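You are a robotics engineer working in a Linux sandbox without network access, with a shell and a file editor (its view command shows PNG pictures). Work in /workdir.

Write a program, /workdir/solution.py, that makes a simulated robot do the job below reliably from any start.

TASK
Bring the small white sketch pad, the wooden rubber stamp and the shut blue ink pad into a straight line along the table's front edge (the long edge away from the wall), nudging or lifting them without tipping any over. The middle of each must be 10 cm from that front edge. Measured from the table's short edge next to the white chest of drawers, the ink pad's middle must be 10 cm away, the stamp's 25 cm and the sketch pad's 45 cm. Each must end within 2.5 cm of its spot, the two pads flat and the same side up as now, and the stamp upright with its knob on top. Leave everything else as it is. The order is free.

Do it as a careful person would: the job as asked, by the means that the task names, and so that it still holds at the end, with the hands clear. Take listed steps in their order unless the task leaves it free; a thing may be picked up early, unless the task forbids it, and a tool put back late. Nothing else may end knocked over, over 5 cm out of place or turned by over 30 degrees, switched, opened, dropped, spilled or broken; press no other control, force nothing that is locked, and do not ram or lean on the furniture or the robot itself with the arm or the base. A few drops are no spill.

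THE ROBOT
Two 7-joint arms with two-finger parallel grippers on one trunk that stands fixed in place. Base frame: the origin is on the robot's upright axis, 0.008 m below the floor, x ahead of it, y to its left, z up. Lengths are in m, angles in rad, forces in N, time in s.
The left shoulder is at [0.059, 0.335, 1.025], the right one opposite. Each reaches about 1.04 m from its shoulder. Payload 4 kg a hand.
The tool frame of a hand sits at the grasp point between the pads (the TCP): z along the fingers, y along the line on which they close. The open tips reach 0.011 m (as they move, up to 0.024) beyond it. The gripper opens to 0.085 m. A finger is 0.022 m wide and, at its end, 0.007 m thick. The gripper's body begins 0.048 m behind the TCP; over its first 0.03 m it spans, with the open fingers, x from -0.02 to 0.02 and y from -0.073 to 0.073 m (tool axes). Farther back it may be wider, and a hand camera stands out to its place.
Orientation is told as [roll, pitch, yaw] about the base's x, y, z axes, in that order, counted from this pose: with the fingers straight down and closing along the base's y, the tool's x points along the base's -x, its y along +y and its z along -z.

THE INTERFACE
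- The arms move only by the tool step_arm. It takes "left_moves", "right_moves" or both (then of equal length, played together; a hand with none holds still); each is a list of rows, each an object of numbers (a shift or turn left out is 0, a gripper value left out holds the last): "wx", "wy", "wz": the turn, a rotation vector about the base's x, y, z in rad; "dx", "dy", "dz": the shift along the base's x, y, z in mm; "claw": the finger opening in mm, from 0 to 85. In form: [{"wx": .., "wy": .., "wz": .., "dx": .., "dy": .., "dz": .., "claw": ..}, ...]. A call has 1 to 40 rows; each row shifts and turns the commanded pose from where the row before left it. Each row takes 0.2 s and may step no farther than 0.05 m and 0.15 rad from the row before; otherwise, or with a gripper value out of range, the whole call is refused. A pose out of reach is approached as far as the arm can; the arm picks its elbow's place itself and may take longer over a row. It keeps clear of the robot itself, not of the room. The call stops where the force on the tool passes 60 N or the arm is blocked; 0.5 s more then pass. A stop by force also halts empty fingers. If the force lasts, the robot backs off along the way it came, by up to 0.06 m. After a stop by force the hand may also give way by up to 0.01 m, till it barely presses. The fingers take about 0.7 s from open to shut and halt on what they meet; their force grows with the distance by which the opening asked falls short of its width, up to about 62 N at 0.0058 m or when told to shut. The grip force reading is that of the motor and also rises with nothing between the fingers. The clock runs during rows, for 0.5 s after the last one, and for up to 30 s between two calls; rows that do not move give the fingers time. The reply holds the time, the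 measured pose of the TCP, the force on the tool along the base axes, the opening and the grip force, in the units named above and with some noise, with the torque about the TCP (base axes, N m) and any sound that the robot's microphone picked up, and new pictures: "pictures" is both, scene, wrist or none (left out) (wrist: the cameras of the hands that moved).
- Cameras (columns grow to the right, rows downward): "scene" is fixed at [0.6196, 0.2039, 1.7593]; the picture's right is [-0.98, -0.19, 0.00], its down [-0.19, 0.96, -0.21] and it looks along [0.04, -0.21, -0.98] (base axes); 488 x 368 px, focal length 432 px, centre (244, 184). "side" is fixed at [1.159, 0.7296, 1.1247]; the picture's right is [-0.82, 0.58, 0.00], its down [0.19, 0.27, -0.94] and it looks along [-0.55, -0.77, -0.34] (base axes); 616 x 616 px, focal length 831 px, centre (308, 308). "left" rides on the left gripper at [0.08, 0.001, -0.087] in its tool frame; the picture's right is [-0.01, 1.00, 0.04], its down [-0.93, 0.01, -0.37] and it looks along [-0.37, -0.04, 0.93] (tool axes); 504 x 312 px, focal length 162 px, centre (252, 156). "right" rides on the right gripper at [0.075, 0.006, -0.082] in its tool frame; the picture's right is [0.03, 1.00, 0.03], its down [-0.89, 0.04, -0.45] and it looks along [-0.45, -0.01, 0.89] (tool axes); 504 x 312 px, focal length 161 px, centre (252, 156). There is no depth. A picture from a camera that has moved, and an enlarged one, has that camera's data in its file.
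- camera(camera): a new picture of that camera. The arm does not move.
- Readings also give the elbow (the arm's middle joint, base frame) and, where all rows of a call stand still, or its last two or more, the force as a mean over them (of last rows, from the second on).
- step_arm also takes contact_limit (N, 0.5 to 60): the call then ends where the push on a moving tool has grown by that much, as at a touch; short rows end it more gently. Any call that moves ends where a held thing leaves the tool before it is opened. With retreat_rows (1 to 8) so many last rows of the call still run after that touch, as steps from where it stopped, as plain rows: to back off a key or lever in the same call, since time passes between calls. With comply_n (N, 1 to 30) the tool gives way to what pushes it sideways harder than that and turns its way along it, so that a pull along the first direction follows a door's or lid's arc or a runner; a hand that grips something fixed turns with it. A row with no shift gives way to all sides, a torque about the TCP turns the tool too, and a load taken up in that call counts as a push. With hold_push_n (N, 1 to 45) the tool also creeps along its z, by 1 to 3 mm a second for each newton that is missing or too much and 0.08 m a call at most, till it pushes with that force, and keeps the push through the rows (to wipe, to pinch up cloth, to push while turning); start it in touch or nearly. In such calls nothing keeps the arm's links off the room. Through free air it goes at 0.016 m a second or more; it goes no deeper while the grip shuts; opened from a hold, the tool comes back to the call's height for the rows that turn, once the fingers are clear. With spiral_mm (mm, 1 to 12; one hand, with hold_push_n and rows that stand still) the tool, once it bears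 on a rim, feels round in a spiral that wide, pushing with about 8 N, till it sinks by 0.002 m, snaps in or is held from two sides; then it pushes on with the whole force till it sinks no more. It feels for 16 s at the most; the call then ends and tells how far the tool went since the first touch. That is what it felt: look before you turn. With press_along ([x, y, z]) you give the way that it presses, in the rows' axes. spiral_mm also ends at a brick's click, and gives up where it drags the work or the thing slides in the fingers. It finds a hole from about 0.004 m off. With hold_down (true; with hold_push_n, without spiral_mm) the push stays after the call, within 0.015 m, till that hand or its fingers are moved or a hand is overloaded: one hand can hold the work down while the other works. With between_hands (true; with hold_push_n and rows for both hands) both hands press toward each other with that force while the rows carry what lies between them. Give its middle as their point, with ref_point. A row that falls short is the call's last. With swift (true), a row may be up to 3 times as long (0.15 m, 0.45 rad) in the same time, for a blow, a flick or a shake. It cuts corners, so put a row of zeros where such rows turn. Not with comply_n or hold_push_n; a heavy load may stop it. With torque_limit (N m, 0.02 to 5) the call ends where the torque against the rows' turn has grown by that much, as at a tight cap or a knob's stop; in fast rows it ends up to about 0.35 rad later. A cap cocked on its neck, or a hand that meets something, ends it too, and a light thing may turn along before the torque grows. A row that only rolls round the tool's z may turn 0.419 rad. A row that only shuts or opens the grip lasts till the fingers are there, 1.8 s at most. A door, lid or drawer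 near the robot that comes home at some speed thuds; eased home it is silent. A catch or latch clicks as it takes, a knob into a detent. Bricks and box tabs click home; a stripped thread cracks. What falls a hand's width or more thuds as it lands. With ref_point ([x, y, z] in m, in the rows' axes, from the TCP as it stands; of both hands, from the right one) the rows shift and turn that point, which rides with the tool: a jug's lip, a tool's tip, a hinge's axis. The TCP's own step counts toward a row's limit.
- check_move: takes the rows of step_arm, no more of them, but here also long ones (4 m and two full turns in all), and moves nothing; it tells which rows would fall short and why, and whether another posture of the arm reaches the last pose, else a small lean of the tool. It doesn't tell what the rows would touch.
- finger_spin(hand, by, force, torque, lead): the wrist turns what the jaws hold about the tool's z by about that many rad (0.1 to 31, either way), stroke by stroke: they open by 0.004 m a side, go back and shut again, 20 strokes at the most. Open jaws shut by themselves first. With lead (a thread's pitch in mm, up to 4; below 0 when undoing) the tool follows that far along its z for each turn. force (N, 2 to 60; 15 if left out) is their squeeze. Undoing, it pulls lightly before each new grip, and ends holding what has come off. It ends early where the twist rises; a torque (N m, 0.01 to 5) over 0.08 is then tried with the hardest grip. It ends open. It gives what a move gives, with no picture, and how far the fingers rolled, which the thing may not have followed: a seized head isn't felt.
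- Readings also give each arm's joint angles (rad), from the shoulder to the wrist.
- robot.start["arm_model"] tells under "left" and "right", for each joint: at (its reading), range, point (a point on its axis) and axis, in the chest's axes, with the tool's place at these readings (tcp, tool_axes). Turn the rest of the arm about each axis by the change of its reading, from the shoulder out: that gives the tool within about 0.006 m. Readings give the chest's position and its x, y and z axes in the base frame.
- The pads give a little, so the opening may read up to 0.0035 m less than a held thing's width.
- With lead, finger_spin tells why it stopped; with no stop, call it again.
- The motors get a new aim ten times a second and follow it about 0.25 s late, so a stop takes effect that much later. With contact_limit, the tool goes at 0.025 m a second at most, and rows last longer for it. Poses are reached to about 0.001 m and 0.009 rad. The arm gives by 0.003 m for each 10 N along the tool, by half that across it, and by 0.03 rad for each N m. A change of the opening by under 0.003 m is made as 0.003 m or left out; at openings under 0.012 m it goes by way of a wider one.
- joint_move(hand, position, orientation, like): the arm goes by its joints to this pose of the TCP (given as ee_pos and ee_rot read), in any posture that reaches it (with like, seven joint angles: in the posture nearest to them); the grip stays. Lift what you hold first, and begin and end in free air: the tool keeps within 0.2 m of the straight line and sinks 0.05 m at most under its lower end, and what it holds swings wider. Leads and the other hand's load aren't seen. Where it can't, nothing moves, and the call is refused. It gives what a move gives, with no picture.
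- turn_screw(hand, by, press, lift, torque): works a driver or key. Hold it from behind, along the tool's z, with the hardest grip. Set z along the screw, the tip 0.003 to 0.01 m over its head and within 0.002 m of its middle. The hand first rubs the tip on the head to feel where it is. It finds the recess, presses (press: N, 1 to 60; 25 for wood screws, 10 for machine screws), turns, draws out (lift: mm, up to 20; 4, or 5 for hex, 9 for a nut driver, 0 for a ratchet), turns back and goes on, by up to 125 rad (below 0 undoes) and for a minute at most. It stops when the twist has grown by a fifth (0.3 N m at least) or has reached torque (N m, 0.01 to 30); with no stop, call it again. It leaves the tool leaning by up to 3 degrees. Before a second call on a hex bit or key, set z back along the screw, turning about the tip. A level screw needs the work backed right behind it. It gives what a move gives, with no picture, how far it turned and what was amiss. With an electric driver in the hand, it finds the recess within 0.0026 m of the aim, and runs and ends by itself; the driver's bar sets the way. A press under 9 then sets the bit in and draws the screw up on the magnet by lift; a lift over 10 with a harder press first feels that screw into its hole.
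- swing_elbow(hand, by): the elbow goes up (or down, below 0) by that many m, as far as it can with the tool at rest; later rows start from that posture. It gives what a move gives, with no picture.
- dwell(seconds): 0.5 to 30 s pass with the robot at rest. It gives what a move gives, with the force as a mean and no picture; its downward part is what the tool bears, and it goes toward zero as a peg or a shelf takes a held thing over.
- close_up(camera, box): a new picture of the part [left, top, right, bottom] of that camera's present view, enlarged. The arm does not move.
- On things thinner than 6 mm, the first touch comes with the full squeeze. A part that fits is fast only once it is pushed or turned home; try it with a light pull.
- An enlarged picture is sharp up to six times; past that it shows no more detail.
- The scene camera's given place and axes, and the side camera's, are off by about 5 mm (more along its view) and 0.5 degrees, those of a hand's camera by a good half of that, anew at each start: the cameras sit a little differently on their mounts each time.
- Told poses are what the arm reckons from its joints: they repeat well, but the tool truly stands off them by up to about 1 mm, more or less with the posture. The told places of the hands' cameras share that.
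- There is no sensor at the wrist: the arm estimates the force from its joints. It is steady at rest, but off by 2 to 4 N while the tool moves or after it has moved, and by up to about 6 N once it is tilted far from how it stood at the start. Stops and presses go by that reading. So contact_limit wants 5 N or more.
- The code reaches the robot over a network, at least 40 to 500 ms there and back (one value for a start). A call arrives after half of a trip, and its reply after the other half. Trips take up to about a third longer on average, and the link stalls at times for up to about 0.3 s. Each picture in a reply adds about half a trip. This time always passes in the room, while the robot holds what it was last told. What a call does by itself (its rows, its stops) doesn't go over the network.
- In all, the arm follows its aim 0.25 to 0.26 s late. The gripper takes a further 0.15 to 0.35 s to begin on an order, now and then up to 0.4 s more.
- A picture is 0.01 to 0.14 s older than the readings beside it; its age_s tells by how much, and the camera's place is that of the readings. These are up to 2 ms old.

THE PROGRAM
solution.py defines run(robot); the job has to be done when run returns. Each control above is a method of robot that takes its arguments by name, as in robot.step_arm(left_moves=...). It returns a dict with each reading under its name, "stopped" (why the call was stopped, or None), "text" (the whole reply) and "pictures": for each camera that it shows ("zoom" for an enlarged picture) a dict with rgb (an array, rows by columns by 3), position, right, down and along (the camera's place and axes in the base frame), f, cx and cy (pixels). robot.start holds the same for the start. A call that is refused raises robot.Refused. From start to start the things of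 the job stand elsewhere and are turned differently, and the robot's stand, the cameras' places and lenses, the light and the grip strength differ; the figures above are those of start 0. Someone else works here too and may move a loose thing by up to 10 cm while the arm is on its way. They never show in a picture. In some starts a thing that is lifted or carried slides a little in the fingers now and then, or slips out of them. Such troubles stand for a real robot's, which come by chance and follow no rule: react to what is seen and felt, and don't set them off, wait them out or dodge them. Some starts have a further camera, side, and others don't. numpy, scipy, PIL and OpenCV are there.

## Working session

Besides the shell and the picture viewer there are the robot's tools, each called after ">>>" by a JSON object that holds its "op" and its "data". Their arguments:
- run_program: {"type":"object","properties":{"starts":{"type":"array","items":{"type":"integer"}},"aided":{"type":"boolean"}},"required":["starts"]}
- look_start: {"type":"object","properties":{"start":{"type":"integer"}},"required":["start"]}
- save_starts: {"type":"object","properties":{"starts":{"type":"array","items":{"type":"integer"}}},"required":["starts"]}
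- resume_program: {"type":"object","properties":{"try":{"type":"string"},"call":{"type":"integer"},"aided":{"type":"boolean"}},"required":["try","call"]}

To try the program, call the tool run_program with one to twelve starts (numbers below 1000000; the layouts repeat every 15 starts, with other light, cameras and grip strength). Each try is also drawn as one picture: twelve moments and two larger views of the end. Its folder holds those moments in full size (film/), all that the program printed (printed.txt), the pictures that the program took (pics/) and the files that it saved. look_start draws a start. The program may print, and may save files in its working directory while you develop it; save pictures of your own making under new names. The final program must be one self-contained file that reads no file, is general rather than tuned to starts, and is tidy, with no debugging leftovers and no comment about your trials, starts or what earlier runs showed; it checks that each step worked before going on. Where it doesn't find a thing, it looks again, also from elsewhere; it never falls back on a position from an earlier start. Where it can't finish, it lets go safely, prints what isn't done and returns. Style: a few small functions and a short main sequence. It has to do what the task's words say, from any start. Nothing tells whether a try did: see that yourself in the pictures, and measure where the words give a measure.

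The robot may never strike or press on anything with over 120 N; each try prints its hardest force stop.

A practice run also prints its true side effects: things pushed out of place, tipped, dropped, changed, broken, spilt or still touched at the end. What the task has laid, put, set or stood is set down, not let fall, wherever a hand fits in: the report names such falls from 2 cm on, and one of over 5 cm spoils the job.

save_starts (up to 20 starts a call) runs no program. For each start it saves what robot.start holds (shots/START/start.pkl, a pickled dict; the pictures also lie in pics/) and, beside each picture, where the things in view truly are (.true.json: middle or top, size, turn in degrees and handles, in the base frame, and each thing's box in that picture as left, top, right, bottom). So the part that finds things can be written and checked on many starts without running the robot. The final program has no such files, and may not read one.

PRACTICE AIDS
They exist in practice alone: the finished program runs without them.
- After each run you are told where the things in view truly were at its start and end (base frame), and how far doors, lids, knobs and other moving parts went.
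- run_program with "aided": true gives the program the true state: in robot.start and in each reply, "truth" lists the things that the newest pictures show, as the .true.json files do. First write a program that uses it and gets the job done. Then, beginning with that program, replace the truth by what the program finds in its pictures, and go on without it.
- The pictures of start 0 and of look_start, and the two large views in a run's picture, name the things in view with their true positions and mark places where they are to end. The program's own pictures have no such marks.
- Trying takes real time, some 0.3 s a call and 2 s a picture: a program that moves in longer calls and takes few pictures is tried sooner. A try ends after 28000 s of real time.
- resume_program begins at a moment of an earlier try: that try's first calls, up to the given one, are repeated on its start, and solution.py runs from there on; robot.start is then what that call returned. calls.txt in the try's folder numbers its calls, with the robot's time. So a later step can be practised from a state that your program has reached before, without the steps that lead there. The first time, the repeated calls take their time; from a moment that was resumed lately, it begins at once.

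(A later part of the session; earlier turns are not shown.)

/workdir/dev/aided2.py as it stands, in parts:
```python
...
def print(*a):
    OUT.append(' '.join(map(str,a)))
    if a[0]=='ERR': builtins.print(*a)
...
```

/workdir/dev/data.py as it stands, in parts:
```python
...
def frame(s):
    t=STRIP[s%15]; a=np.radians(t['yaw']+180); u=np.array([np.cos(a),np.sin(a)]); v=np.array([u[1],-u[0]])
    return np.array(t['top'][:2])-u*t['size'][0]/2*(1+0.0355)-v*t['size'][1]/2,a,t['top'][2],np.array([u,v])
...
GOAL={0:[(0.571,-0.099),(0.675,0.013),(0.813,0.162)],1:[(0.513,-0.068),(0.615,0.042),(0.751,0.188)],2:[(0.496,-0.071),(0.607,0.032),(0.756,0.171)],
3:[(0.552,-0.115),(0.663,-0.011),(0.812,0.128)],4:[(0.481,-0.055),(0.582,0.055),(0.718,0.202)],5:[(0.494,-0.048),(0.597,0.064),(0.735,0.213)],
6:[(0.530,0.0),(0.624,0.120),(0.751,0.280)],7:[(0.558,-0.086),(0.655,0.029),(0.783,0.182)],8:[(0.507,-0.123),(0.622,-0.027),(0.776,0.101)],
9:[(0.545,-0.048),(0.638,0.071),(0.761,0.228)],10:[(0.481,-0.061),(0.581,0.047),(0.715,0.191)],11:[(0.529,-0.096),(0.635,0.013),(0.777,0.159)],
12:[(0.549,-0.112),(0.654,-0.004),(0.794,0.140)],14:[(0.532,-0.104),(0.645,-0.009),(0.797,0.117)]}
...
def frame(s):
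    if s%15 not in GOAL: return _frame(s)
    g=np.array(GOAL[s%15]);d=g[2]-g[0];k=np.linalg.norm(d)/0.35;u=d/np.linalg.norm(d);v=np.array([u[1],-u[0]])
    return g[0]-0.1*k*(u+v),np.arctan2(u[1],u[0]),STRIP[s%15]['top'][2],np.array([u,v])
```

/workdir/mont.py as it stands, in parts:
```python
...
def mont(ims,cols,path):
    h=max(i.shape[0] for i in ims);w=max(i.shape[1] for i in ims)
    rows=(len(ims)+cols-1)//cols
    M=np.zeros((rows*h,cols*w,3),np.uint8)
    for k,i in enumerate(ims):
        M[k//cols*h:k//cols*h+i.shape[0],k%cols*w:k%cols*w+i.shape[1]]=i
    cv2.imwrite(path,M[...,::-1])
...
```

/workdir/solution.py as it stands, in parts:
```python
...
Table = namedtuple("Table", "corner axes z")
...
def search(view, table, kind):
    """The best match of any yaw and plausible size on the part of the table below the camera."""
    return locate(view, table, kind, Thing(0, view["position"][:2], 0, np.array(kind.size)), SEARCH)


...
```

>>> {"op": "run_program", "data": {"starts": [3011,3012,3013,41207,52918,63344,77021,81560,90913,104729,215043,333331]}}

```text
start 3011: the program ran to its end; ended at 267 s after 88 calls; force stops 0; side effects: none; picture: runs/021_start3011/film.png
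truly, at the start (base frame, m): sketch pad middle [0.788, 0.07, 0.773], turned -109.0 degrees; table front strip top [1.008, 0.36, 0.768], turned -134.0 degrees; rubber stamp middle [0.715, -0.045, 0.808], turned -164.0 degrees; ink pad middle [0.634, -0.158, 0.775], turned -104.0 degrees; ink pad lid middle [0.634, -0.158, 0.784], turned to -0.0 degrees (shut 0.0, open 178.0); ruler middle [0.759, -0.375, 0.77], turned -41.0 degrees; graphite pencil middle [0.845, -0.19, 0.772], turned -50.0 degrees
truly, at the end (base frame, m): sketch pad middle [0.767, 0.154, 0.773], turned -114.0 degrees; table front strip top [1.008, 0.36, 0.768], turned -134.0 degrees; rubber stamp middle [0.628, 0.013, 0.808], turned -163.0 degrees; ink pad middle [0.523, -0.097, 0.775], turned -104.0 degrees; ink pad lid middle [0.523, -0.097, 0.784], turned to -0.0 degrees (shut 0.0, open 178.0); ruler middle [0.759, -0.375, 0.77], turned -41.0 degrees
truly, parts that move: ink pad lid turns from 0 (shut) to 178 (open) degrees: -0 at the start, -0 to -0 on the way, -0 at the end

start 3012: the program ran to its end; ended at 209 s after 67 calls; force stops 0; side effects: none; picture: runs/021_start3012/film.png
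truly, at the start (base frame, m): sketch pad middle [0.799, 0.068, 0.746], turned -109.0 degrees; table front strip top [1.022, 0.335, 0.742], turned -134.0 degrees; rubber stamp middle [0.747, -0.091, 0.78], turned -164.0 degrees; ink pad middle [0.621, -0.2, 0.748], turned -104.0 degrees; ink pad lid middle [0.621, -0.2, 0.756], turned to -0.0 degrees (shut 0.0, open 178.0); ruler middle [0.826, -0.365, 0.743], turned -52.0 degrees; graphite pencil middle [0.86, -0.205, 0.745], turned -50.0 degrees
truly, at the end (base frame, m): sketch pad middle [0.795, 0.134, 0.746], turned -110.0 degrees; table front strip top [1.022, 0.335, 0.742], turned -134.0 degrees; rubber stamp middle [0.654, -0.004, 0.78], turned -164.0 degrees; ink pad middle [0.55, -0.113, 0.748], turned -104.0 degrees; ink pad lid middle [0.55, -0.113, 0.756], turned to -0.0 degrees (shut 0.0, open 178.0)
truly, parts that move: ink pad lid turns from 0 (shut) to 178 (open) degrees: -0 at the start, -0 to -0 on the way, -0 at the end; notebook cover turns from 0 (shut) to 182 (open) degrees: 181.6 at the start, 181.6 to 181.6 on the way, 181.6 at the end

start 3013: the program ran to its end; ended at 179 s after 60 calls; force stops 0; side effects: none; picture: runs/021_start3013/film.png
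truly, at the start (base frame, m): sketch pad middle [0.83, 0.097, 0.763], turned -108.0 degrees; table front strip top [0.995, 0.389, 0.758], turned -133.0 degrees; rubber stamp middle [0.728, -0.035, 0.797], turned -163.0 degrees; ink pad middle [0.653, -0.122, 0.765], turned -103.0 degrees; ink pad lid middle [0.653, -0.122, 0.773], turned to -0.0 degrees (shut 0.0, open 178.0); ruler middle [0.798, -0.307, 0.76], turned -20.0 degrees; graphite pencil middle [0.845, -0.154, 0.762], turned -49.0 degrees
truly, at the end (base frame, m): sketch pad middle [0.771, 0.192, 0.763], turned -105.0 degrees; rubber stamp middle [0.635, 0.044, 0.797], turned -162.0 degrees; ink pad middle [0.532, -0.071, 0.765], turned -103.0 degrees; ink pad lid middle [0.532, -0.071, 0.773], turned to -0.0 degrees (shut 0.0, open 178.0)
truly, parts that move: ink pad lid turns from 0 (shut) to 178 (open) degrees: -0 at the start, -0 to -0 on the way, -0 at the end

start 41207: the program ran to its end; ended at 172 s after 58 calls; force stops 0; side effects: none; picture: runs/021_start41207/film.png
truly, at the start (base frame, m): sketch pad middle [0.794, 0.092, 0.776], turned -112.0 degrees; table front strip top [0.996, 0.36, 0.772], turned -137.0 degrees; rubber stamp middle [0.683, -0.1, 0.811], turned -167.0 degrees; ink pad middle [0.572, -0.176, 0.778], turned -107.0 degrees; ink pad lid middle [0.572, -0.176, 0.786], turned to -0.0 degrees (shut 0.0, open 178.0); graphite pencil middle [0.806, -0.18, 0.775], turned -53.0 degrees; ruler middle [0.782, -0.333, 0.773], turned -66.0 degrees
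truly, at the end (base frame, m): sketch pad middle [0.751, 0.171, 0.776], turned -126.0 degrees; rubber stamp middle [0.607, 0.033, 0.811], turned -167.0 degrees; ink pad middle [0.491, -0.07, 0.778], turned -107.0 degrees; ink pad lid middle [0.491, -0.07, 0.786], turned to -0.0 degrees (shut 0.0, open 178.0); ruler middle [0.782, -0.333, 0.773], turned -66.0 degrees
truly, parts that move: ink pad lid turns from 0 (shut) to 178 (open) degrees: -0 at the start, -0 to -0 on the way, -0 at the end

start 52918: the program ran to its end; ended at 184 s after 59 calls; force stops 0; side effects: none; picture: runs/021_start52918/film.png
truly, at the start (base frame, m): sketch pad middle [0.83, 0.097, 0.763], turned -108.0 degrees; table front strip top [0.995, 0.389, 0.758], turned -133.0 degrees; rubber stamp middle [0.728, -0.035, 0.797], turned -163.0 degrees; ink pad middle [0.653, -0.122, 0.765], turned -103.0 degrees; ink pad lid middle [0.653, -0.122, 0.773], turned to -0.0 degrees (shut 0.0, open 178.0); ruler middle [0.798, -0.307, 0.76], turned -20.0 degrees; graphite pencil middle [0.845, -0.154, 0.762], turned -49.0 degrees
truly, at the end (base frame, m): sketch pad middle [0.773, 0.187, 0.763], turned -116.0 degrees; rubber stamp middle [0.634, 0.042, 0.797], turned -163.0 degrees; ink pad middle [0.529, -0.067, 0.765], turned -103.0 degrees; ink pad lid middle [0.529, -0.067, 0.773], turned to -0.0 degrees (shut 0.0, open 178.0)
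truly, parts that move: ink pad lid turns from 0 (shut) to 178 (open) degrees: -0 at the start, -0 to -0 on the way, -0 at the end

start 63344: the program ran to its end; ended at 346 s after 108 calls; force stops 0; side effects: none; picture: runs/021_start63344/film.png
truly, at the start (base frame, m): sketch pad middle [0.948, 0.146, 0.745], turned -115.0 degrees; table front strip top [1.04, 0.286, 0.74], turned -140.0 degrees; rubber stamp middle [0.831, -0.031, 0.779], turned -170.0 degrees; ink pad middle [0.62, -0.191, 0.747], turned -110.0 degrees; ink pad lid middle [0.62, -0.191, 0.754], turned to -0.0 degrees (shut 0.0, open 178.0); graphite pencil middle [0.827, -0.226, 0.744], turned -56.0 degrees
truly, at the end (base frame, m): sketch pad middle [0.806, 0.118, 0.745], turned -108.0 degrees; table front strip top [1.04, 0.286, 0.74], turned -140.0 degrees; rubber stamp middle [0.648, -0.011, 0.779], turned -170.0 degrees; ink pad middle [0.531, -0.103, 0.747], turned -110.0 degrees; ink pad lid middle [0.531, -0.103, 0.755], turned to -0.0 degrees (shut 0.0, open 178.0)
truly, parts that move: ink pad lid turns from 0 (shut) to 178 (open) degrees: -0 at the start, -0 to -0 on the way, -0 at the end; notebook cover turns from 0 (shut) to 182 (open) degrees: 181.6 at the start, 181.6 to 181.6 on the way, 181.6 at the end

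start 77021: the program ran to its end; ended at 171 s after 58 calls; force stops 0; side effects: none; picture: runs/021_start77021/film.png
truly, at the start (base frame, m): sketch pad middle [0.788, 0.07, 0.773], turned -109.0 degrees; table front strip top [1.008, 0.36, 0.768], turned -134.0 degrees; rubber stamp middle [0.715, -0.045, 0.808], turned -164.0 degrees; ink pad middle [0.634, -0.158, 0.775], turned -104.0 degrees; ink pad lid middle [0.634, -0.158, 0.784], turned to -0.0 degrees (shut 0.0, open 178.0); ruler middle [0.759, -0.375, 0.77], turned -41.0 degrees; graphite pencil middle [0.845, -0.19, 0.772], turned -50.0 degrees
truly, at the end (base frame, m): sketch pad middle [0.773, 0.156, 0.773], turned -109.0 degrees; rubber stamp middle [0.631, 0.013, 0.808], turned -163.0 degrees; ink pad middle [0.524, -0.097, 0.775], turned -104.0 degrees; ink pad lid middle [0.524, -0.097, 0.784], turned to -0.0 degrees (shut 0.0, open 178.0); ruler middle [0.759, -0.375, 0.77], turned -41.0 degrees
truly, parts that move: ink pad lid turns from 0 (shut) to 178 (open) degrees: -0 at the start, -0 to -0 on the way, -0 at the end

start 81560: the program ran to its end; ended at 171 s after 54 calls; force stops 0; side effects: none; picture: runs/021_start81560/film.png
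truly, at the start (base frame, m): sketch pad middle [0.77, 0.156, 0.766], turned -107.0 degrees; table front strip top [0.957, 0.423, 0.762], turned -132.0 degrees; rubber stamp middle [0.714, 0.012, 0.801], turned -162.0 degrees; ink pad middle [0.547, -0.156, 0.769], turned -102.0 degrees; ink pad lid middle [0.547, -0.156, 0.777], turned to -0.0 degrees (shut 0.0, open 178.0); graphite pencil middle [0.813, -0.131, 0.765], turned -48.0 degrees; ruler middle [0.822, -0.328, 0.763], turned -72.0 degrees
truly, at the end (base frame, m): sketch pad middle [0.727, 0.212, 0.766], turned -108.0 degrees; table front strip top [0.957, 0.423, 0.762], turned -132.0 degrees; rubber stamp middle [0.595, 0.064, 0.801], turned -162.0 degrees; ink pad middle [0.495, -0.047, 0.769], turned -102.0 degrees; ink pad lid middle [0.495, -0.047, 0.777], turned to -0.0 degrees (shut 0.0, open 178.0)
truly, parts that move: ink pad lid turns from 0 (shut) to 178 (open) degrees: -0 at the start, -0 to -0 on the way, -0 at the end

start 90913: the program ran to its end; ended at 248 s after 84 calls; force stops 0; side effects: none; picture: runs/021_start90913/film.png
truly, at the start (base frame, m): sketch pad middle [0.83, 0.097, 0.763], turned -108.0 degrees; table front strip top [0.995, 0.389, 0.758], turned -133.0 degrees; rubber stamp middle [0.728, -0.035, 0.797], turned -163.0 degrees; ink pad middle [0.653, -0.122, 0.765], turned -103.0 degrees; ink pad lid middle [0.653, -0.122, 0.773], turned to -0.0 degrees (shut 0.0, open 178.0); ruler middle [0.798, -0.307, 0.76], turned -20.0 degrees; graphite pencil middle [0.845, -0.154, 0.762], turned -49.0 degrees
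truly, at the end (base frame, m): sketch pad middle [0.769, 0.182, 0.763], turned -111.0 degrees; rubber stamp middle [0.632, 0.037, 0.797], turned -163.0 degrees; ink pad middle [0.525, -0.07, 0.765], turned -103.0 degrees; ink pad lid middle [0.525, -0.07, 0.773], turned to -0.0 degrees (shut 0.0, open 178.0)
truly, parts that move: ink pad lid turns from 0 (shut) to 178 (open) degrees: -0 at the start, -0 to -0 on the way, -0 at the end; notebook cover turns from 0 (shut) to 182 (open) degrees: 181.6 at the start, 181.6 to 181.6 on the way, 181.6 at the end

start 104729: the program ran to its end; ended at 224 s after 75 calls; force stops 0; side effects: none; picture: runs/021_start104729/film.png
truly, at the start (base frame, m): sketch pad middle [0.948, 0.146, 0.745], turned -115.0 degrees; table front strip top [1.04, 0.286, 0.74], turned -140.0 degrees; rubber stamp middle [0.831, -0.031, 0.779], turned -170.0 degrees; ink pad middle [0.62, -0.191, 0.747], turned -110.0 degrees; ink pad lid middle [0.62, -0.191, 0.754], turned to -0.0 degrees (shut 0.0, open 178.0); graphite pencil middle [0.827, -0.226, 0.744], turned -56.0 degrees
truly, at the end (base frame, m): sketch pad middle [0.798, 0.112, 0.745], turned -100.0 degrees; table front strip top [1.04, 0.286, 0.74], turned -140.0 degrees; rubber stamp middle [0.649, -0.01, 0.779], turned -171.0 degrees; ink pad middle [0.537, -0.104, 0.747], turned -110.0 degrees; ink pad lid middle [0.537, -0.104, 0.755], turned to -0.0 degrees (shut 0.0, open 178.0)
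truly, parts that move: ink pad lid turns from 0 (shut) to 178 (open) degrees: -0 at the start, -0 to -0 on the way, -0 at the end; notebook cover turns from 0 (shut) to 182 (open) degrees: 181.6 at the start, 181.6 to 181.6 on the way, 181.6 at the end

start 215043: the program ran to its end; ended at 173 s after 55 calls; force stops 0; side effects: none; picture: runs/021_start215043/film.png
truly, at the start (base frame, m): sketch pad middle [0.919, 0.134, 0.757], turned -112.0 degrees; table front strip top [1.052, 0.318, 0.753], turned -137.0 degrees; rubber stamp middle [0.761, -0.044, 0.792], turned -167.0 degrees; ink pad middle [0.626, -0.167, 0.759], turned -107.0 degrees; ink pad lid middle [0.626, -0.167, 0.768], turned to -0.0 degrees (shut 0.0, open 178.0); graphite pencil middle [0.863, -0.224, 0.756], turned -53.0 degrees; ruler middle [0.815, -0.453, 0.754], turned -43.0 degrees
truly, at the end (base frame, m): sketch pad middle [0.807, 0.121, 0.757], turned -112.0 degrees; table front strip top [1.052, 0.318, 0.753], turned -137.0 degrees; rubber stamp middle [0.662, -0.012, 0.792], turned -167.0 degrees; ink pad middle [0.551, -0.114, 0.759], turned -107.0 degrees; ink pad lid middle [0.551, -0.114, 0.768], turned to -0.0 degrees (shut 0.0, open 178.0)
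truly, parts that move: ink pad lid turns from 0 (shut) to 178 (open) degrees: -0 at the start, -0 to -0 on the way, -0 at the end

start 333331: the program ran to its end; ended at 164 s after 55 calls; force stops 0; side effects: none; picture: runs/021_start333331/film.png
truly, at the start (base frame, m): sketch pad middle [0.806, 0.15, 0.755], turned -108.0 degrees; table front strip top [0.973, 0.392, 0.75], turned -133.0 degrees; rubber stamp middle [0.688, -0.014, 0.789], turned -163.0 degrees; ink pad middle [0.559, -0.16, 0.757], turned -103.0 degrees; ink pad lid middle [0.559, -0.16, 0.764], turned to -0.0 degrees (shut 0.0, open 178.0); graphite pencil middle [0.826, -0.152, 0.754], turned -49.0 degrees; ruler middle [0.825, -0.308, 0.752], turned -16.0 degrees
truly, at the end (base frame, m): sketch pad middle [0.752, 0.187, 0.755], turned -108.0 degrees; rubber stamp middle [0.611, 0.041, 0.789], turned -163.0 degrees; ink pad middle [0.508, -0.068, 0.757], turned -102.0 degrees; ink pad lid middle [0.508, -0.068, 0.764], turned to -0.0 degrees (shut 0.0, open 178.0)
truly, parts that move: ink pad lid turns from 0 (shut) to 178 (open) degrees: -0 at the start, -0 to -0 on the way, -0 at the end
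```

>>> {"op": "run_program", "data": {"starts": [402117,455002,518734,560049,612388,677115,703926,759481,820660,864203,911875,987654]}}

```text
start 402117: the program ran to its end; ended at 172 s after 55 calls; force stops 0; side effects: none; picture: runs/022_start402117/film.png
truly, at the start (base frame, m): sketch pad middle [0.799, 0.068, 0.746], turned -109.0 degrees; table front strip top [1.022, 0.335, 0.742], turned -134.0 degrees; rubber stamp middle [0.747, -0.091, 0.78], turned -164.0 degrees; ink pad middle [0.621, -0.2, 0.748], turned -104.0 degrees; ink pad lid middle [0.621, -0.2, 0.756], turned to -0.0 degrees (shut 0.0, open 178.0)
truly, at the end (base frame, m): sketch pad middle [0.79, 0.138, 0.746], turned -121.0 degrees; rubber stamp middle [0.657, -0.005, 0.78], turned -163.0 degrees; ink pad middle [0.549, -0.11, 0.748], turned -104.0 degrees; ink pad lid middle [0.549, -0.11, 0.756], turned to -0.0 degrees (shut 0.0, open 178.0)
truly, parts that move: ink pad lid turns from 0 (shut) to 178 (open) degrees: -0 at the start, -0 to -0 on the way, -0 at the end

start 455002: the program ran to its end; ended at 254 s after 76 calls; force stops 0; side effects: none; picture: runs/022_start455002/film.png
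truly, at the start (base frame, m): sketch pad middle [0.883, 0.184, 0.756], turned -105.0 degrees; table front strip top [0.996, 0.396, 0.751], turned -130.0 degrees; rubber stamp middle [0.786, 0.005, 0.79], turned -160.0 degrees; ink pad middle [0.7, -0.115, 0.758], turned -100.0 degrees; ink pad lid middle [0.7, -0.115, 0.765], turned to -0.0 degrees (shut 0.0, open 178.0); graphite pencil middle [0.875, -0.155, 0.755], turned -46.0 degrees; ruler middle [0.864, -0.311, 0.753], turned -34.0 degrees
truly, at the end (base frame, m): sketch pad middle [0.783, 0.177, 0.756], turned -110.0 degrees; table front strip top [0.996, 0.396, 0.751], turned -130.0 degrees; rubber stamp middle [0.658, 0.026, 0.79], turned -160.0 degrees; ink pad middle [0.558, -0.087, 0.758], turned -100.0 degrees; ink pad lid middle [0.558, -0.087, 0.765], turned to -0.0 degrees (shut 0.0, open 178.0)
truly, parts that move: ink pad lid turns from 0 (shut) to 178 (open) degrees: -0 at the start, -0 to -0 on the way, -0 at the end; notebook cover turns from 0 (shut) to 182 (open) degrees: 181.6 at the start, 181.6 to 181.6 on the way, 181.6 at the end

start 518734: the program ran to its end; ended at 184 s after 64 calls; force stops 0; side effects: none; picture: runs/022_start518734/film.png
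truly, at the start (base frame, m): sketch pad middle [0.72, 0.131, 0.751], turned -108.0 degrees; table front strip top [0.939, 0.406, 0.747], turned -133.0 degrees; rubber stamp middle [0.635, -0.04, 0.786], turned -163.0 degrees; ink pad middle [0.531, -0.156, 0.753], turned -103.0 degrees; ink pad lid middle [0.531, -0.156, 0.761], turned to -0.0 degrees (shut 0.0, open 178.0); ruler middle [0.743, -0.28, 0.748], turned -73.0 degrees; graphite pencil middle [0.794, -0.139, 0.75], turned -49.0 degrees; eraser middle [0.945, -0.168, 0.753], turned -108.0 degrees
truly, at the end (base frame, m): sketch pad middle [0.717, 0.195, 0.751], turned -116.0 degrees; rubber stamp middle [0.583, 0.054, 0.786], turned -163.0 degrees; ink pad middle [0.479, -0.057, 0.753], turned -102.0 degrees; ink pad lid middle [0.479, -0.057, 0.761], turned to -0.0 degrees (shut 0.0, open 178.0); ruler middle [0.743, -0.28, 0.748], turned -73.0 degrees
truly, parts that move: ink pad lid turns from 0 (shut) to 178 (open) degrees: -0 at the start, -0 to -0 on the way, -0 at the end

start 560049: the program ran to its end; ended at 231 s after 76 calls; force stops 0; side effects: none; picture: runs/022_start560049/film.png
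truly, at the start (base frame, m): sketch pad middle [0.885, 0.277, 0.757], turned -103.0 degrees; table front strip top [0.965, 0.449, 0.753], turned -128.0 degrees; rubber stamp middle [0.762, 0.024, 0.792], turned -158.0 degrees; ink pad middle [0.683, -0.071, 0.759], turned -98.0 degrees; ink pad lid middle [0.683, -0.071, 0.767], turned to -0.0 degrees (shut 0.0, open 178.0); ruler middle [0.81, -0.292, 0.754], turned -25.0 degrees; graphite pencil middle [0.864, -0.105, 0.757], turned -44.0 degrees
truly, at the end (base frame, m): sketch pad middle [0.766, 0.226, 0.757], turned -96.0 degrees; table front strip top [0.965, 0.449, 0.753], turned -128.0 degrees; rubber stamp middle [0.642, 0.069, 0.792], turned -159.0 degrees; ink pad middle [0.547, -0.046, 0.759], turned -98.0 degrees; ink pad lid middle [0.547, -0.046, 0.767], turned to -0.0 degrees (shut 0.0, open 178.0)
truly, parts that move: ink pad lid turns from 0 (shut) to 178 (open) degrees: -0 at the start, -0 to -0 on the way, -0 at the end; notebook cover turns from 0 (shut) to 182 (open) degrees: 181.6 at the start, 181.6 to 181.6 on the way, 181.6 at the end

start 612388: the program ran to its end; ended at 188 s after 60 calls; force stops 0; side effects: none; picture: runs/022_start612388/film.png
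truly, at the start (base frame, m): sketch pad middle [0.83, 0.097, 0.763], turned -108.0 degrees; table front strip top [0.995, 0.389, 0.758], turned -133.0 degrees; rubber stamp middle [0.728, -0.035, 0.797], turned -163.0 degrees; ink pad middle [0.653, -0.122, 0.765], turned -103.0 degrees; ink pad lid middle [0.653, -0.122, 0.773], turned to -0.0 degrees (shut 0.0, open 178.0); ruler middle [0.798, -0.307, 0.76], turned -20.0 degrees; graphite pencil middle [0.845, -0.154, 0.762], turned -49.0 degrees
truly, at the end (base frame, m): sketch pad middle [0.771, 0.191, 0.763], turned -120.0 degrees; rubber stamp middle [0.631, 0.044, 0.797], turned -163.0 degrees; ink pad middle [0.527, -0.068, 0.765], turned -103.0 degrees; ink pad lid middle [0.527, -0.068, 0.773], turned to -0.0 degrees (shut 0.0, open 178.0)
truly, parts that move: ink pad lid turns from 0 (shut) to 178 (open) degrees: -0 at the start, -0 to -0 on the way, -0 at the end

start 677115: the program ran to its end; ended at 320 s after 110 calls; force stops 0; side effects: none; picture: runs/022_start677115/film.png
truly, at the start (base frame, m): sketch pad middle [0.936, 0.199, 0.775], turned -108.0 degrees; table front strip top [1.038, 0.369, 0.771], turned -133.0 degrees; rubber stamp middle [0.788, -0.074, 0.81], turned -163.0 degrees; ink pad middle [0.655, -0.205, 0.778], turned -103.0 degrees; ink pad lid middle [0.655, -0.205, 0.786], turned to -0.0 degrees (shut 0.0, open 178.0)
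truly, at the end (base frame, m): sketch pad middle [0.813, 0.166, 0.775], turned -96.0 degrees; table front strip top [1.038, 0.369, 0.771], turned -133.0 degrees; rubber stamp middle [0.67, 0.011, 0.81], turned -163.0 degrees; ink pad middle [0.573, -0.097, 0.778], turned -88.0 degrees; ink pad lid middle [0.573, -0.097, 0.786], turned to -0.0 degrees (shut 0.0, open 178.0)
truly, parts that move: ink pad lid turns from 0 (shut) to 178 (open) degrees: -0 at the start, -0 to -0 on the way, -0 at the end; notebook cover turns from 0 (shut) to 182 (open) degrees: 181.6 at the start, 181.6 to 181.6 on the way, 181.6 at the end

start 703926: the program ran to its end; ended at 212 s after 74 calls; force stops 0; side effects: none; picture: runs/022_start703926/film.png
truly, at the start (base frame, m): sketch pad middle [0.885, 0.316, 0.77], turned -103.0 degrees; table front strip top [0.96, 0.503, 0.766], turned -128.0 degrees; rubber stamp middle [0.747, 0.048, 0.806], turned -158.0 degrees; ink pad middle [0.647, -0.054, 0.772], turned -98.0 degrees; ink pad lid middle [0.647, -0.054, 0.78], turned to -0.0 degrees (shut 0.0, open 178.0); graphite pencil middle [0.854, -0.061, 0.769], turned -44.0 degrees; ruler middle [0.847, -0.222, 0.767], turned -23.0 degrees
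truly, at the end (base frame, m): sketch pad middle [0.746, 0.275, 0.77], turned -102.0 degrees; table front strip top [0.96, 0.503, 0.766], turned -128.0 degrees; rubber stamp middle [0.621, 0.116, 0.806], turned -158.0 degrees; ink pad middle [0.524, -0.002, 0.772], turned -98.0 degrees; ink pad lid middle [0.524, -0.002, 0.78], turned to -0.0 degrees (shut 0.0, open 178.0)
truly, parts that move: ink pad lid turns from 0 (shut) to 178 (open) degrees: -0 at the start, -0 to -0 on the way, -0 at the end

start 759481: the program ran to its end; ended at 179 s after 54 calls; force stops 0; side effects: none; picture: runs/022_start759481/film.png
truly, at the start (base frame, m): sketch pad middle [0.806, 0.15, 0.755], turned -108.0 degrees; table front strip top [0.973, 0.392, 0.75], turned -133.0 degrees; rubber stamp middle [0.688, -0.014, 0.789], turned -163.0 degrees; ink pad middle [0.559, -0.16, 0.757], turned -103.0 degrees; ink pad lid middle [0.559, -0.16, 0.764], turned to -0.0 degrees (shut 0.0, open 178.0); graphite pencil middle [0.826, -0.152, 0.754], turned -49.0 degrees; ruler middle [0.825, -0.308, 0.752], turned -16.0 degrees
truly, at the end (base frame, m): sketch pad middle [0.752, 0.191, 0.755], turned -108.0 degrees; table front strip top [0.973, 0.392, 0.75], turned -133.0 degrees; rubber stamp middle [0.619, 0.039, 0.789], turned -163.0 degrees; ink pad middle [0.512, -0.069, 0.757], turned -103.0 degrees; ink pad lid middle [0.512, -0.069, 0.764], turned to -0.0 degrees (shut 0.0, open 178.0)
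truly, parts that move: ink pad lid turns from 0 (shut) to 178 (open) degrees: -0 at the start, -0 to -0 on the way, -0 at the end

start 820660: the program ran to its end; ended at 180 s after 60 calls; force stops 0; side effects: none; picture: runs/022_start820660/film.png
truly, at the start (base frame, m): sketch pad middle [0.864, 0.254, 0.743], turned -108.0 degrees; table front strip top [0.934, 0.39, 0.738], turned -133.0 degrees; rubber stamp middle [0.679, 0.006, 0.777], turned -163.0 degrees; ink pad middle [0.607, -0.096, 0.745], turned -103.0 degrees; ink pad lid middle [0.607, -0.096, 0.752], turned to -0.0 degrees (shut 0.0, open 178.0); graphite pencil middle [0.788, -0.145, 0.742], turned -49.0 degrees; ruler middle [0.793, -0.344, 0.74], turned -25.0 degrees
truly, at the end (base frame, m): sketch pad middle [0.721, 0.198, 0.743], turned -104.0 degrees; table front strip top [0.934, 0.39, 0.738], turned -133.0 degrees; rubber stamp middle [0.587, 0.048, 0.777], turned -163.0 degrees; ink pad middle [0.483, -0.063, 0.745], turned -103.0 degrees; ink pad lid middle [0.483, -0.063, 0.752], turned to -0.0 degrees (shut 0.0, open 178.0)
truly, parts that move: ink pad lid turns from 0 (shut) to 178 (open) degrees: -0 at the start, -0 to -0 on the way, -0 at the end

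start 864203: the program ran to its end; ended at 192 s after 57 calls; force stops 0; side effects: none; picture: runs/022_start864203/film.png
truly, at the start (base frame, m): sketch pad middle [0.825, 0.05, 0.749], turned -115.0 degrees; table front strip top [1.023, 0.273, 0.745], turned -140.0 degrees; rubber stamp middle [0.719, -0.07, 0.784], turned -170.0 degrees; ink pad middle [0.6, -0.194, 0.752], turned -110.0 degrees; ink pad lid middle [0.6, -0.194, 0.76], turned to -0.0 degrees (shut 0.0, open 178.0); graphite pencil middle [0.807, -0.247, 0.748], turned -56.0 degrees; ruler middle [0.783, -0.434, 0.746], turned -23.0 degrees
truly, at the end (base frame, m): sketch pad middle [0.773, 0.104, 0.749], turned -119.0 degrees; rubber stamp middle [0.618, -0.029, 0.784], turned -171.0 degrees; ink pad middle [0.501, -0.124, 0.752], turned -110.0 degrees; ink pad lid middle [0.501, -0.124, 0.76], turned to -0.0 degrees (shut 0.0, open 178.0)
truly, parts that move: ink pad lid turns from 0 (shut) to 178 (open) degrees: -0 at the start, -0 to -0 on the way, -0 at the end

start 911875: the program ran to its end; ended at 168 s after 60 calls; force stops 0; side effects: none; picture: runs/022_start911875/film.png
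truly, at the start (base frame, m): sketch pad middle [0.864, 0.254, 0.743], turned -108.0 degrees; table front strip top [0.934, 0.39, 0.738], turned -133.0 degrees; rubber stamp middle [0.679, 0.006, 0.777], turned -163.0 degrees; ink pad middle [0.607, -0.096, 0.745], turned -103.0 degrees; ink pad lid middle [0.607, -0.096, 0.752], turned to -0.0 degrees (shut 0.0, open 178.0); graphite pencil middle [0.788, -0.145, 0.742], turned -49.0 degrees; ruler middle [0.793, -0.345, 0.74], turned -25.0 degrees
truly, at the end (base frame, m): sketch pad middle [0.72, 0.194, 0.743], turned -109.0 degrees; table front strip top [0.934, 0.39, 0.738], turned -133.0 degrees; rubber stamp middle [0.584, 0.05, 0.777], turned -165.0 degrees; ink pad middle [0.482, -0.063, 0.745], turned -103.0 degrees; ink pad lid middle [0.482, -0.063, 0.752], turned to -0.0 degrees (shut 0.0, open 178.0)
truly, parts that move: ink pad lid turns from 0 (shut) to 178 (open) degrees: -0 at the start, -0 to -0 on the way, -0 at the end

start 987654: the program ran to its end; ended at 173 s after 59 calls; force stops 0; side effects: none; picture: runs/022_start987654/film.png
truly, at the start (base frame, m): sketch pad middle [0.885, 0.277, 0.757], turned -103.0 degrees; table front strip top [0.965, 0.449, 0.753], turned -128.0 degrees; rubber stamp middle [0.762, 0.024, 0.792], turned -158.0 degrees; ink pad middle [0.683, -0.071, 0.759], turned -98.0 degrees; ink pad lid middle [0.683, -0.071, 0.767], turned to -0.0 degrees (shut 0.0, open 178.0); graphite pencil middle [0.864, -0.105, 0.757], turned -44.0 degrees; ruler middle [0.81, -0.292, 0.754], turned -25.0 degrees
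truly, at the end (base frame, m): sketch pad middle [0.76, 0.228, 0.757], turned -97.0 degrees; table front strip top [0.965, 0.449, 0.753], turned -128.0 degrees; rubber stamp middle [0.639, 0.071, 0.792], turned -158.0 degrees; ink pad middle [0.544, -0.047, 0.759], turned -98.0 degrees; ink pad lid middle [0.544, -0.047, 0.767], turned to -0.0 degrees (shut 0.0, open 178.0)
truly, parts that move: ink pad lid turns from 0 (shut) to 178 (open) degrees: -0 at the start, -0 to -0 on the way, -0 at the end
```

```bash
cd /workdir && cat > /tmp/fin.py <<'E'
import sys,numpy as np
sys.path.insert(0,'dev')
from data import *
GOAL[13]=[(0.533,-0.068),(0.635,0.041),(0.772,0.187)]
for l in range(15):STRIP.setdefault(l,{"top":[0,0,0]})
D="""3000 803 157 671 10 567 -98
3001 749 185 613 41 507 -67
3002 744 165 603 30 491 -70
3003 806 128 661 -9 548 -115
3004 722 207 584 60 480 -54
3005 728 210 591 63 491 -47
3006 747 276 623 120 528 1
3007 780 178 655 28 556 -87
3008 778 98 624 -28 506 -125
3009 757 232 635 74 540 -47
3010 717 194 584 48 481 -63
3014 801 116 649 -12 533 -107
3011 767 154 628 13 523 -97
3012 795 134 654 -4 550 -113
3013 771 192 635 44 532 -71
41207 751 171 607 33 491 -70
52918 773 187 634 42 529 -67
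63344 806 118 648 -11 531 -103
77021 773 156 631 13 524 -97
81560 727 212 595 64 495 -47
90913 769 182 632 37 525 -70
104729 798 112 649 -10 537 -104
215043 807 121 662 -12 551 -114
333331 752 187 611 41 508 -68
402117 790 138 657 -5 549 -110
455002 783 177 658 26 558 -87
518734 717 195 583 54 479 -57
560049 766 226 642 69 547 -46
612388 771 191 631 44 527 -68
677115 813 166 670 11 573 -97
703926 746 275 621 116 524 -2
759481 752 191 619 39 512 -69
820660 721 198 587 48 483 -63
864203 773 104 618 -29 501 -124
911875 720 194 584 50 482 -63
987654 760 228 639 71 544 -47"""
M=[];L=[]
for l in D.split('\n'):
    s,*p=map(int,l.split());p=np.reshape(p,(3,2))[::-1]/1000;c,a,z,ax=frame(s)
    M.append(np.linalg.norm(p-GOAL[s%15],axis=1));L.append(np.linalg.norm((p-c)@ax.T-[[.1,.1],[.25,.1],[.45,.1]],axis=1))
print(len(M),'vs marks max',np.round(1000*np.max(M,0),1),'mean',np.round(1000*np.mean(M,0),1),'vs literal max',np.round(1000*np.max(L,0),1))
E
python /tmp/fin.py; cat runs/02[012]_*/printed.txt | sort | uniq -c; ls runs/021_start3011; head -3 runs/021_start3011/calls.txt; ls runs/021_start3011/film | head -20; cat mont.py; md5sum solution.py
```

```text
36 vs marks max [ 8.2  7.  13.4] mean [3.5 3.6 5.8] vs literal max [ 8.4  5.8 10.6]
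calls.txt
film
film.png
pics
printed.txt
solution.py
1 5.6 s step_arm
2 11.2 s step_arm
3 14.5 s step_arm
00_0s.png
01_18s.png
02_49s.png
03_61s.png
04_80s.png
05_101s.png
06_119s.png
07_148s.png
08_175s.png
09_195s.png
10_236s.png
11_267s.png
import sys,pickle,numpy as np,cv2
def mont(ims,cols,path):
    h=max(i.shape[0] for i in ims);w=max(i.shape[1] for i in ims)
    rows=(len(ims)+cols-1)//cols
    M=np.zeros((rows*h,cols*w,3),np.uint8)
    for k,i in enumerate(ims):
        M[k//cols*h:k//cols*h+i.shape[0],k%cols*w:k%cols*w+i.shape[1]]=i
    cv2.imwrite(path,M[...,::-1])
if __name__=='__main__':
    cam=sys.argv[1]; ss=range(int(sys.argv[2]),int(sys.argv[3]))
    ims=[]
    for s in ss:
        d=pickle.load(open(f'shots/{s}/start.pkl','rb'))
        if cam not in d['pictures']: continue
        i=np.ascontiguousarray(d['pictures'][cam]['rgb']).copy()
        cv2.putText(i,str(s),(5,20),0,0.7,(0,255,0),2); ims.append(i)
    mont(ims,int(sys.argv[4]),sys.argv[5])
59f6873580b346a5fa93593d6ae14a10  solution.py
```

View /workdir/runs/021_start3011/film.png

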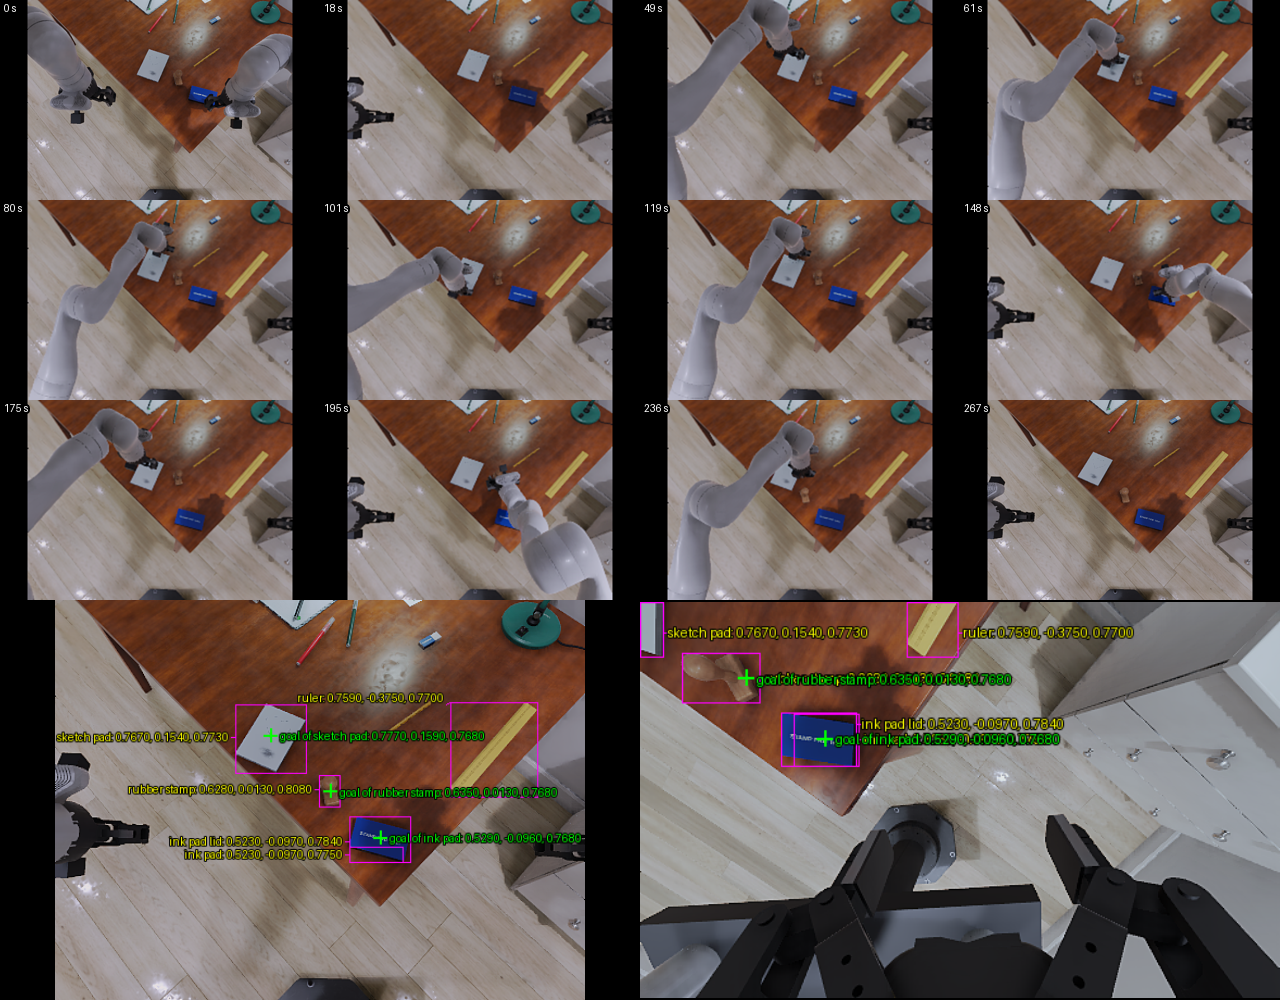

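```bash
cd /workdir && cat runs/021_start3011/pics/$(ls runs/021_start3011/pics | grep right.json | tail -1) | head -c 500; echo; cat > /tmp/seq.py <<'E'
import glob,json,numpy as np
for d in sorted(glob.glob('runs/02[012]_*')):
    seq=[]
    for f in sorted(glob.glob(d+'/pics/*_left.json')+glob.glob(d+'/pics/*_right.json')):
        j=json.load(open(f));p=j.get('position');a=j.get('along') or j.get('looks_along')
        seq.append((f.split('_')[-1][0],p,a))
    zs=np.array([p[2] for _,p,_ in seq]);z=zs[-1]-0.27
    g=[(h,round(p[0],2),round(p[1],2)) for h,p,a in seq if p[2]-z<0.17 and np.arccos(-a[2])>0.38 and (h=='r' or p[0]<0.75)]
    print(d[5:],len(open(d+'/calls.txt').readlines()),len(g),g)
E
python /tmp/seq.py
```

```text
{"position": [0.4914, -0.3408, 1.1604], "right": [-0.0967, -0.9944, -0.0423], "down": [-0.9707, 0.0848, 0.2248], "along": [-0.2199, 0.0628, -0.9735], "f": 180.0, "cx": 252.0, "cy": 156.0, "age_s": 0.033}
020_start3000 60 2 [('r', 0.76, -0.08), ('r', 0.76, -0.08)]
020_start3001 82 2 [('r', 0.66, -0.02), ('r', 0.66, -0.02)]
020_start3002 57 2 [('r', 0.66, -0.11), ('r', 0.66, -0.11)]
020_start3003 55 3 [('r', 0.49, -0.27), ('r', 0.74, -0.05), ('r', 0.74, -0.05)]
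020_start3004 75 4 [('l', 0.49, 0.25), ('r', 0.43, -0.2), ('r', 0.61, -0.04), ('r', 0.61, -0.04)]
020_start3005 82 5 [('r', 0.48, -0.28), ('r', 0.69, 0.0), ('r', 0.69, 0.01), ('r', 0.58, 0.06), ('r', 0.58, 0.06)]
020_start3006 58 2 [('r', 0.72, 0.04), ('r', 0.72, 0.04)]
020_start3007 59 2 [('r', 0.76, -0.0), ('r', 0.76, -0.0)]
020_start3008 74 0 []
020_start3009 83 3 [('r', 0.45, -0.11), ('r', 0.74, 0.01), ('r', 0.74, 0.01)]
020_start3010 61 4 [('l', 0.49, 0.25), ('r', 0.43, -0.18), ('r', 0.65, -0.0), ('r', 0.65, -0.0)]
020_start3014 60 2 [('r', 0.81, -0.04), ('r', 0.81, -0.04)]
021_start104729 75 5 [('l', 0.48, 0.27), ('r', 0.81, -0.03), ('r', 0.81, -0.03), ('r', 0.62, -0.02), ('r', 0.62, -0.02)]
021_start215043 55 4 [('l', 0.44, 0.16), ('r', 0.5, -0.23), ('r', 0.73, -0.05), ('r', 0.74, -0.05)]
021_start3011 88 3 [('r', 0.43, -0.18), ('r', 0.69, -0.06), ('r', 0.69, -0.06)]
021_start3012 67 4 [('l', 0.42, 0.19), ('r', 0.49, -0.31), ('r', 0.72, -0.1), ('r', 0.72, -0.1)]
021_start3013 60 3 [('r', 0.44, -0.16), ('r', 0.7, -0.04), ('r', 0.7, -0.04)]
021_start333331 55 2 [('r', 0.67, -0.02), ('r', 0.67, -0.02)]
021_start41207 58 2 [('r', 0.66, -0.1), ('r', 0.66, -0.1)]
021_start52918 59 2 [('r', 0.71, -0.04), ('r', 0.71, -0.04)]
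021_start63344 108 2 [('r', 0.81, -0.03), ('r', 0.81, -0.03)]
021_start77021 58 3 [('r', 0.49, -0.27), ('r', 0.69, -0.05), ('r', 0.69, -0.05)]
021_start81560 54 2 [('r', 0.69, 0.01), ('r', 0.69, 0.01)]
021_start90913 84 4 [('l', 0.48, 0.27), ('r', 0.44, -0.15), ('r', 0.7, -0.05), ('r', 0.7, -0.05)]
022_start402117 55 3 [('l', 0.44, 0.13), ('r', 0.72, -0.11), ('r', 0.72, -0.11)]
022_start455002 76 3 [('l', 0.51, 0.22), ('r', 0.76, -0.01), ('r', 0.76, -0.01)]
022_start518734 64 3 [('r', 0.49, -0.26), ('r', 0.61, -0.05), ('r', 0.61, -0.05)]
022_start560049 76 3 [('l', 0.47, 0.3), ('r', 0.74, 0.01), ('r', 0.74, 0.01)]
022_start612388 60 3 [('r', 0.44, -0.16), ('r', 0.71, -0.04), ('r', 0.71, -0.04)]
022_start677115 110 3 [('l', 0.48, 0.29), ('r', 0.77, -0.08), ('r', 0.77, -0.08)]
022_start703926 74 5 [('r', 0.45, -0.09), ('r', 0.72, 0.04), ('r', 0.72, 0.04), ('r', 0.61, 0.11), ('r', 0.61, 0.11)]
022_start759481 54 2 [('r', 0.67, -0.03), ('r', 0.67, -0.03)]
022_start820660 60 3 [('r', 0.44, -0.14), ('r', 0.66, -0.01), ('r', 0.66, -0.01)]
022_start864203 57 3 [('l', 0.5, 0.24), ('r', 0.7, -0.07), ('r', 0.7, -0.07)]
022_start911875 60 3 [('l', 0.46, 0.36), ('r', 0.66, -0.01), ('r', 0.66, -0.01)]
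022_start987654 59 3 [('r', 0.45, -0.12), ('r', 0.73, 0.02), ('r', 0.73, 0.02)]
```

```bash
cd /workdir && cat > /tmp/seq2.py <<'E'
import glob,json,numpy as np,cv2,sys
sys.path.insert(0,'/workdir');sys.dont_write_bytecode=True
from mont import mont
import solution as S
ims=[]
for d,z in (('runs/020_start3005',.762),('runs/021_start104729',.740),('runs/022_start703926',.766),('runs/020_start3008',.745)):
    fs=sorted(glob.glob(d+'/pics/*_right.json'));J=[json.load(open(f)) for f in fs]
    i=next(i for i,j in enumerate(J) if i>3 and np.arccos(-j['along'][2])>0.3 and j['along'][0]>0)
    print(d)
    for f,j in list(zip(fs,J))[i-1:i+8]:
        v={k:np.array(x) for k,x in j.items()};v['rgb']=cv2.imread(f[:-4]+'png')[...,::-1]
        t=S.search(v,S.Table(np.array([0,-1.]),np.eye(2),z),S.STAMP)
        print('  ',f[-14:],np.round(j['position'],3),round(t.score,2),np.round(t.at,3),round(np.degrees(t.yaw)))
    if '3008' not in d: ims+=[cv2.imread(f[:-4]+'png')[...,::-1] for f in fs[i+1:i+4]]
    print(''.join(open(d+'/calls.txt').readlines()[-36:]).replace(' step_arm\n',' | '))
mont(ims,3,'/tmp/m2.png')
E
python /tmp/seq2.py
```

```text
runs/020_start3005
   071_right.json [0.718 0.015 1.032] 0.32 [0.716 0.013] 18
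   072_right.json [0.691 0.005 0.998] 0.3 [0.715 0.013] 18
   076_right.json [0.692 0.005 0.901] 0.11 [0.719 0.014] 19
   088_right.json [0.595 0.064 1.032] 0.32 [0.603 0.068] 18
   089_right.json [0.578 0.059 0.998] 0.29 [0.601 0.066] 19
   093_right.json [0.578 0.059 0.9  ] 0.11 [0.604 0.069] 62
   104_right.json [0.595 0.064 1.032] 0.33 [0.593 0.064] 19
   106_right.json [ 0.494 -0.046  1.032] 0.2 [0.592 0.064] 20
   107_right.json [ 0.49  -0.336  1.156] 0.18 [ 0.54  -0.276] 47
47 147.5 s | 48 149.3 s | 49 150.8 s | 50 156.8 s | 51 162.9 s | 52 166.9 s | 53 169.5 s | 54 170.7 s | 55 172.1 s | 56 173.8 s | 57 175.1 s | 58 176.1 s | 59 181.2 s | 60 182.4 s | 61 183.6 s | 62 184.8 s | 63 186.5 s | 64 188.7 s | 65 194.3 s | 66 198.3 s | 67 200.9 s | 68 202.2 s | 69 203.5 s | 70 205.5 s | 71 206.8 s | 72 207.8 s | 73 208.8 s | 74 211.1 s | 75 212.2 s | 76 213.7 s | 77 215.3 s | 78 217.4 s | 79 222.7 s | 80 228.8 s | 81 231.5 s | 82 237.7 s | 
runs/021_start104729
   057_right.json [ 0.493 -0.34   1.159] 0.14 [ 0.616 -0.432] 42
   062_right.json [ 0.812 -0.033  0.98 ] 0.33 [ 0.83  -0.032] 9
   066_right.json [ 0.812 -0.033  0.883] 0.23 [ 0.832 -0.031] 10
   078_right.json [ 0.648 -0.01   1.01 ] 0.36 [ 0.64  -0.013] 9
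   080_right.json [ 0.616 -0.021  0.982] 0.37 [ 0.64  -0.012] 9
   084_right.json [ 0.617 -0.022  0.884] 0.19 [ 0.646 -0.015] 10
   095_right.json [ 0.649 -0.008  1.011] 0.34 [ 0.648 -0.012] 9
   096_right.json [ 0.535 -0.107  1.01 ] 0.27 [ 0.645 -0.014] 10
   098_right.json [ 0.493 -0.341  1.159] 0.14 [ 0.617 -0.432] 41
40 120.2 s | 41 126.5 s | 42 130.4 s | 43 138.3 s | 44 142.2 s | 45 146.3 s | 46 149.1 s | 47 150.4 s | 48 151.8 s | 49 153.8 s | 50 155.2 s | 51 157.0 s | 52 164.1 s | 53 165.9 s | 54 167.6 s | 55 169.1 s | 56 170.7 s | 57 172.9 s | 58 178.8 s | 59 182.9 s | 60 185.5 s | 61 186.8 s | 62 188.2 s | 63 190.1 s | 64 191.5 s | 65 192.5 s | 66 193.6 s | 67 195.8 s | 68 196.9 s | 69 198.2 s | 70 199.8 s | 71 202.0 s | 72 207.5 s | 73 213.8 s | 74 217.1 s | 75 224.3 s | 
runs/022_start703926
   059_right.json [0.744 0.043 1.034] 0.33 [0.748 0.049] 22
   061_right.json [0.724 0.039 1.009] 0.34 [0.749 0.048] 22
   065_right.json [0.724 0.04  0.911] 0.19 [0.754 0.05 ] 21
   077_right.json [0.624 0.117 1.036] 0.33 [0.63 0.12] 22
   078_right.json [0.606 0.11  1.007] 0.33 [0.632 0.119] 21
   082_right.json [0.606 0.11  0.911] 0.19 [0.636 0.121] 20
   094_right.json [0.623 0.116 1.036] 0.31 [0.622 0.117] 23
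   095_right.json [ 0.525 -0.     1.036] 0.11 [ 0.404 -0.063] 32
   096_right.json [ 0.496 -0.336  1.16 ] 0.0 [ 0.167 -0.023] -91
39 118.6 s | 40 120.5 s | 41 122.0 s | 42 127.8 s | 43 133.8 s | 44 137.9 s | 45 140.6 s | 46 141.9 s | 47 143.4 s | 48 144.9 s | 49 146.3 s | 50 147.4 s | 51 152.9 s | 52 154.5 s | 53 156.1 s | 54 157.4 s | 55 159.1 s | 56 161.3 s | 57 167.1 s | 58 171.2 s | 59 173.9 s | 60 175.3 s | 61 176.8 s | 62 178.3 s | 63 179.7 s | 64 180.8 s | 65 181.9 s | 66 183.8 s | 67 185.4 s | 68 186.7 s | 69 188.4 s | 70 190.6 s | 71 196.2 s | 72 202.6 s | 73 205.4 s | 74 211.7 s | 
runs/020_start3008
   078_right.json [ 0.721 -0.071  1.014] 0.36 [ 0.72  -0.069] 10
   080_right.json [ 0.692 -0.075  0.977] 0.35 [ 0.719 -0.069] 10
   084_right.json [ 0.692 -0.075  0.879] 0.14 [ 0.725 -0.068] 11
   096_right.json [ 0.625 -0.028  1.013] 0.38 [ 0.625 -0.027] 10
   097_right.json [ 0.506 -0.124  1.014] 0.11 [ 0.43 -0.02] 60
   098_right.json [ 0.486 -0.336  1.155] 0.16 [ 0.558 -0.393] 41
39 131.1 s | 40 132.8 s | 41 139.6 s | 42 141.9 s | 43 147.6 s | 44 151.8 s | 45 154.0 s | 46 155.5 s | 47 157.3 s | 48 159.2 s | 49 161.1 s | 50 163.0 s | 51 164.9 s | 52 166.7 s | 53 168.4 s | 54 170.3 s | 55 171.8 s | 56 177.6 s | 57 183.4 s | 58 187.5 s | 59 190.2 s | 60 191.6 s | 61 193.2 s | 62 195.2 s | 63 196.8 s | 64 197.9 s | 65 202.2 s | 66 204.1 s | 67 205.8 s | 68 207.3 s | 69 209.1 s | 70 211.2 s | 71 216.7 s | 72 222.2 s | 73 225.4 s | 74 231.8 s | 
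```

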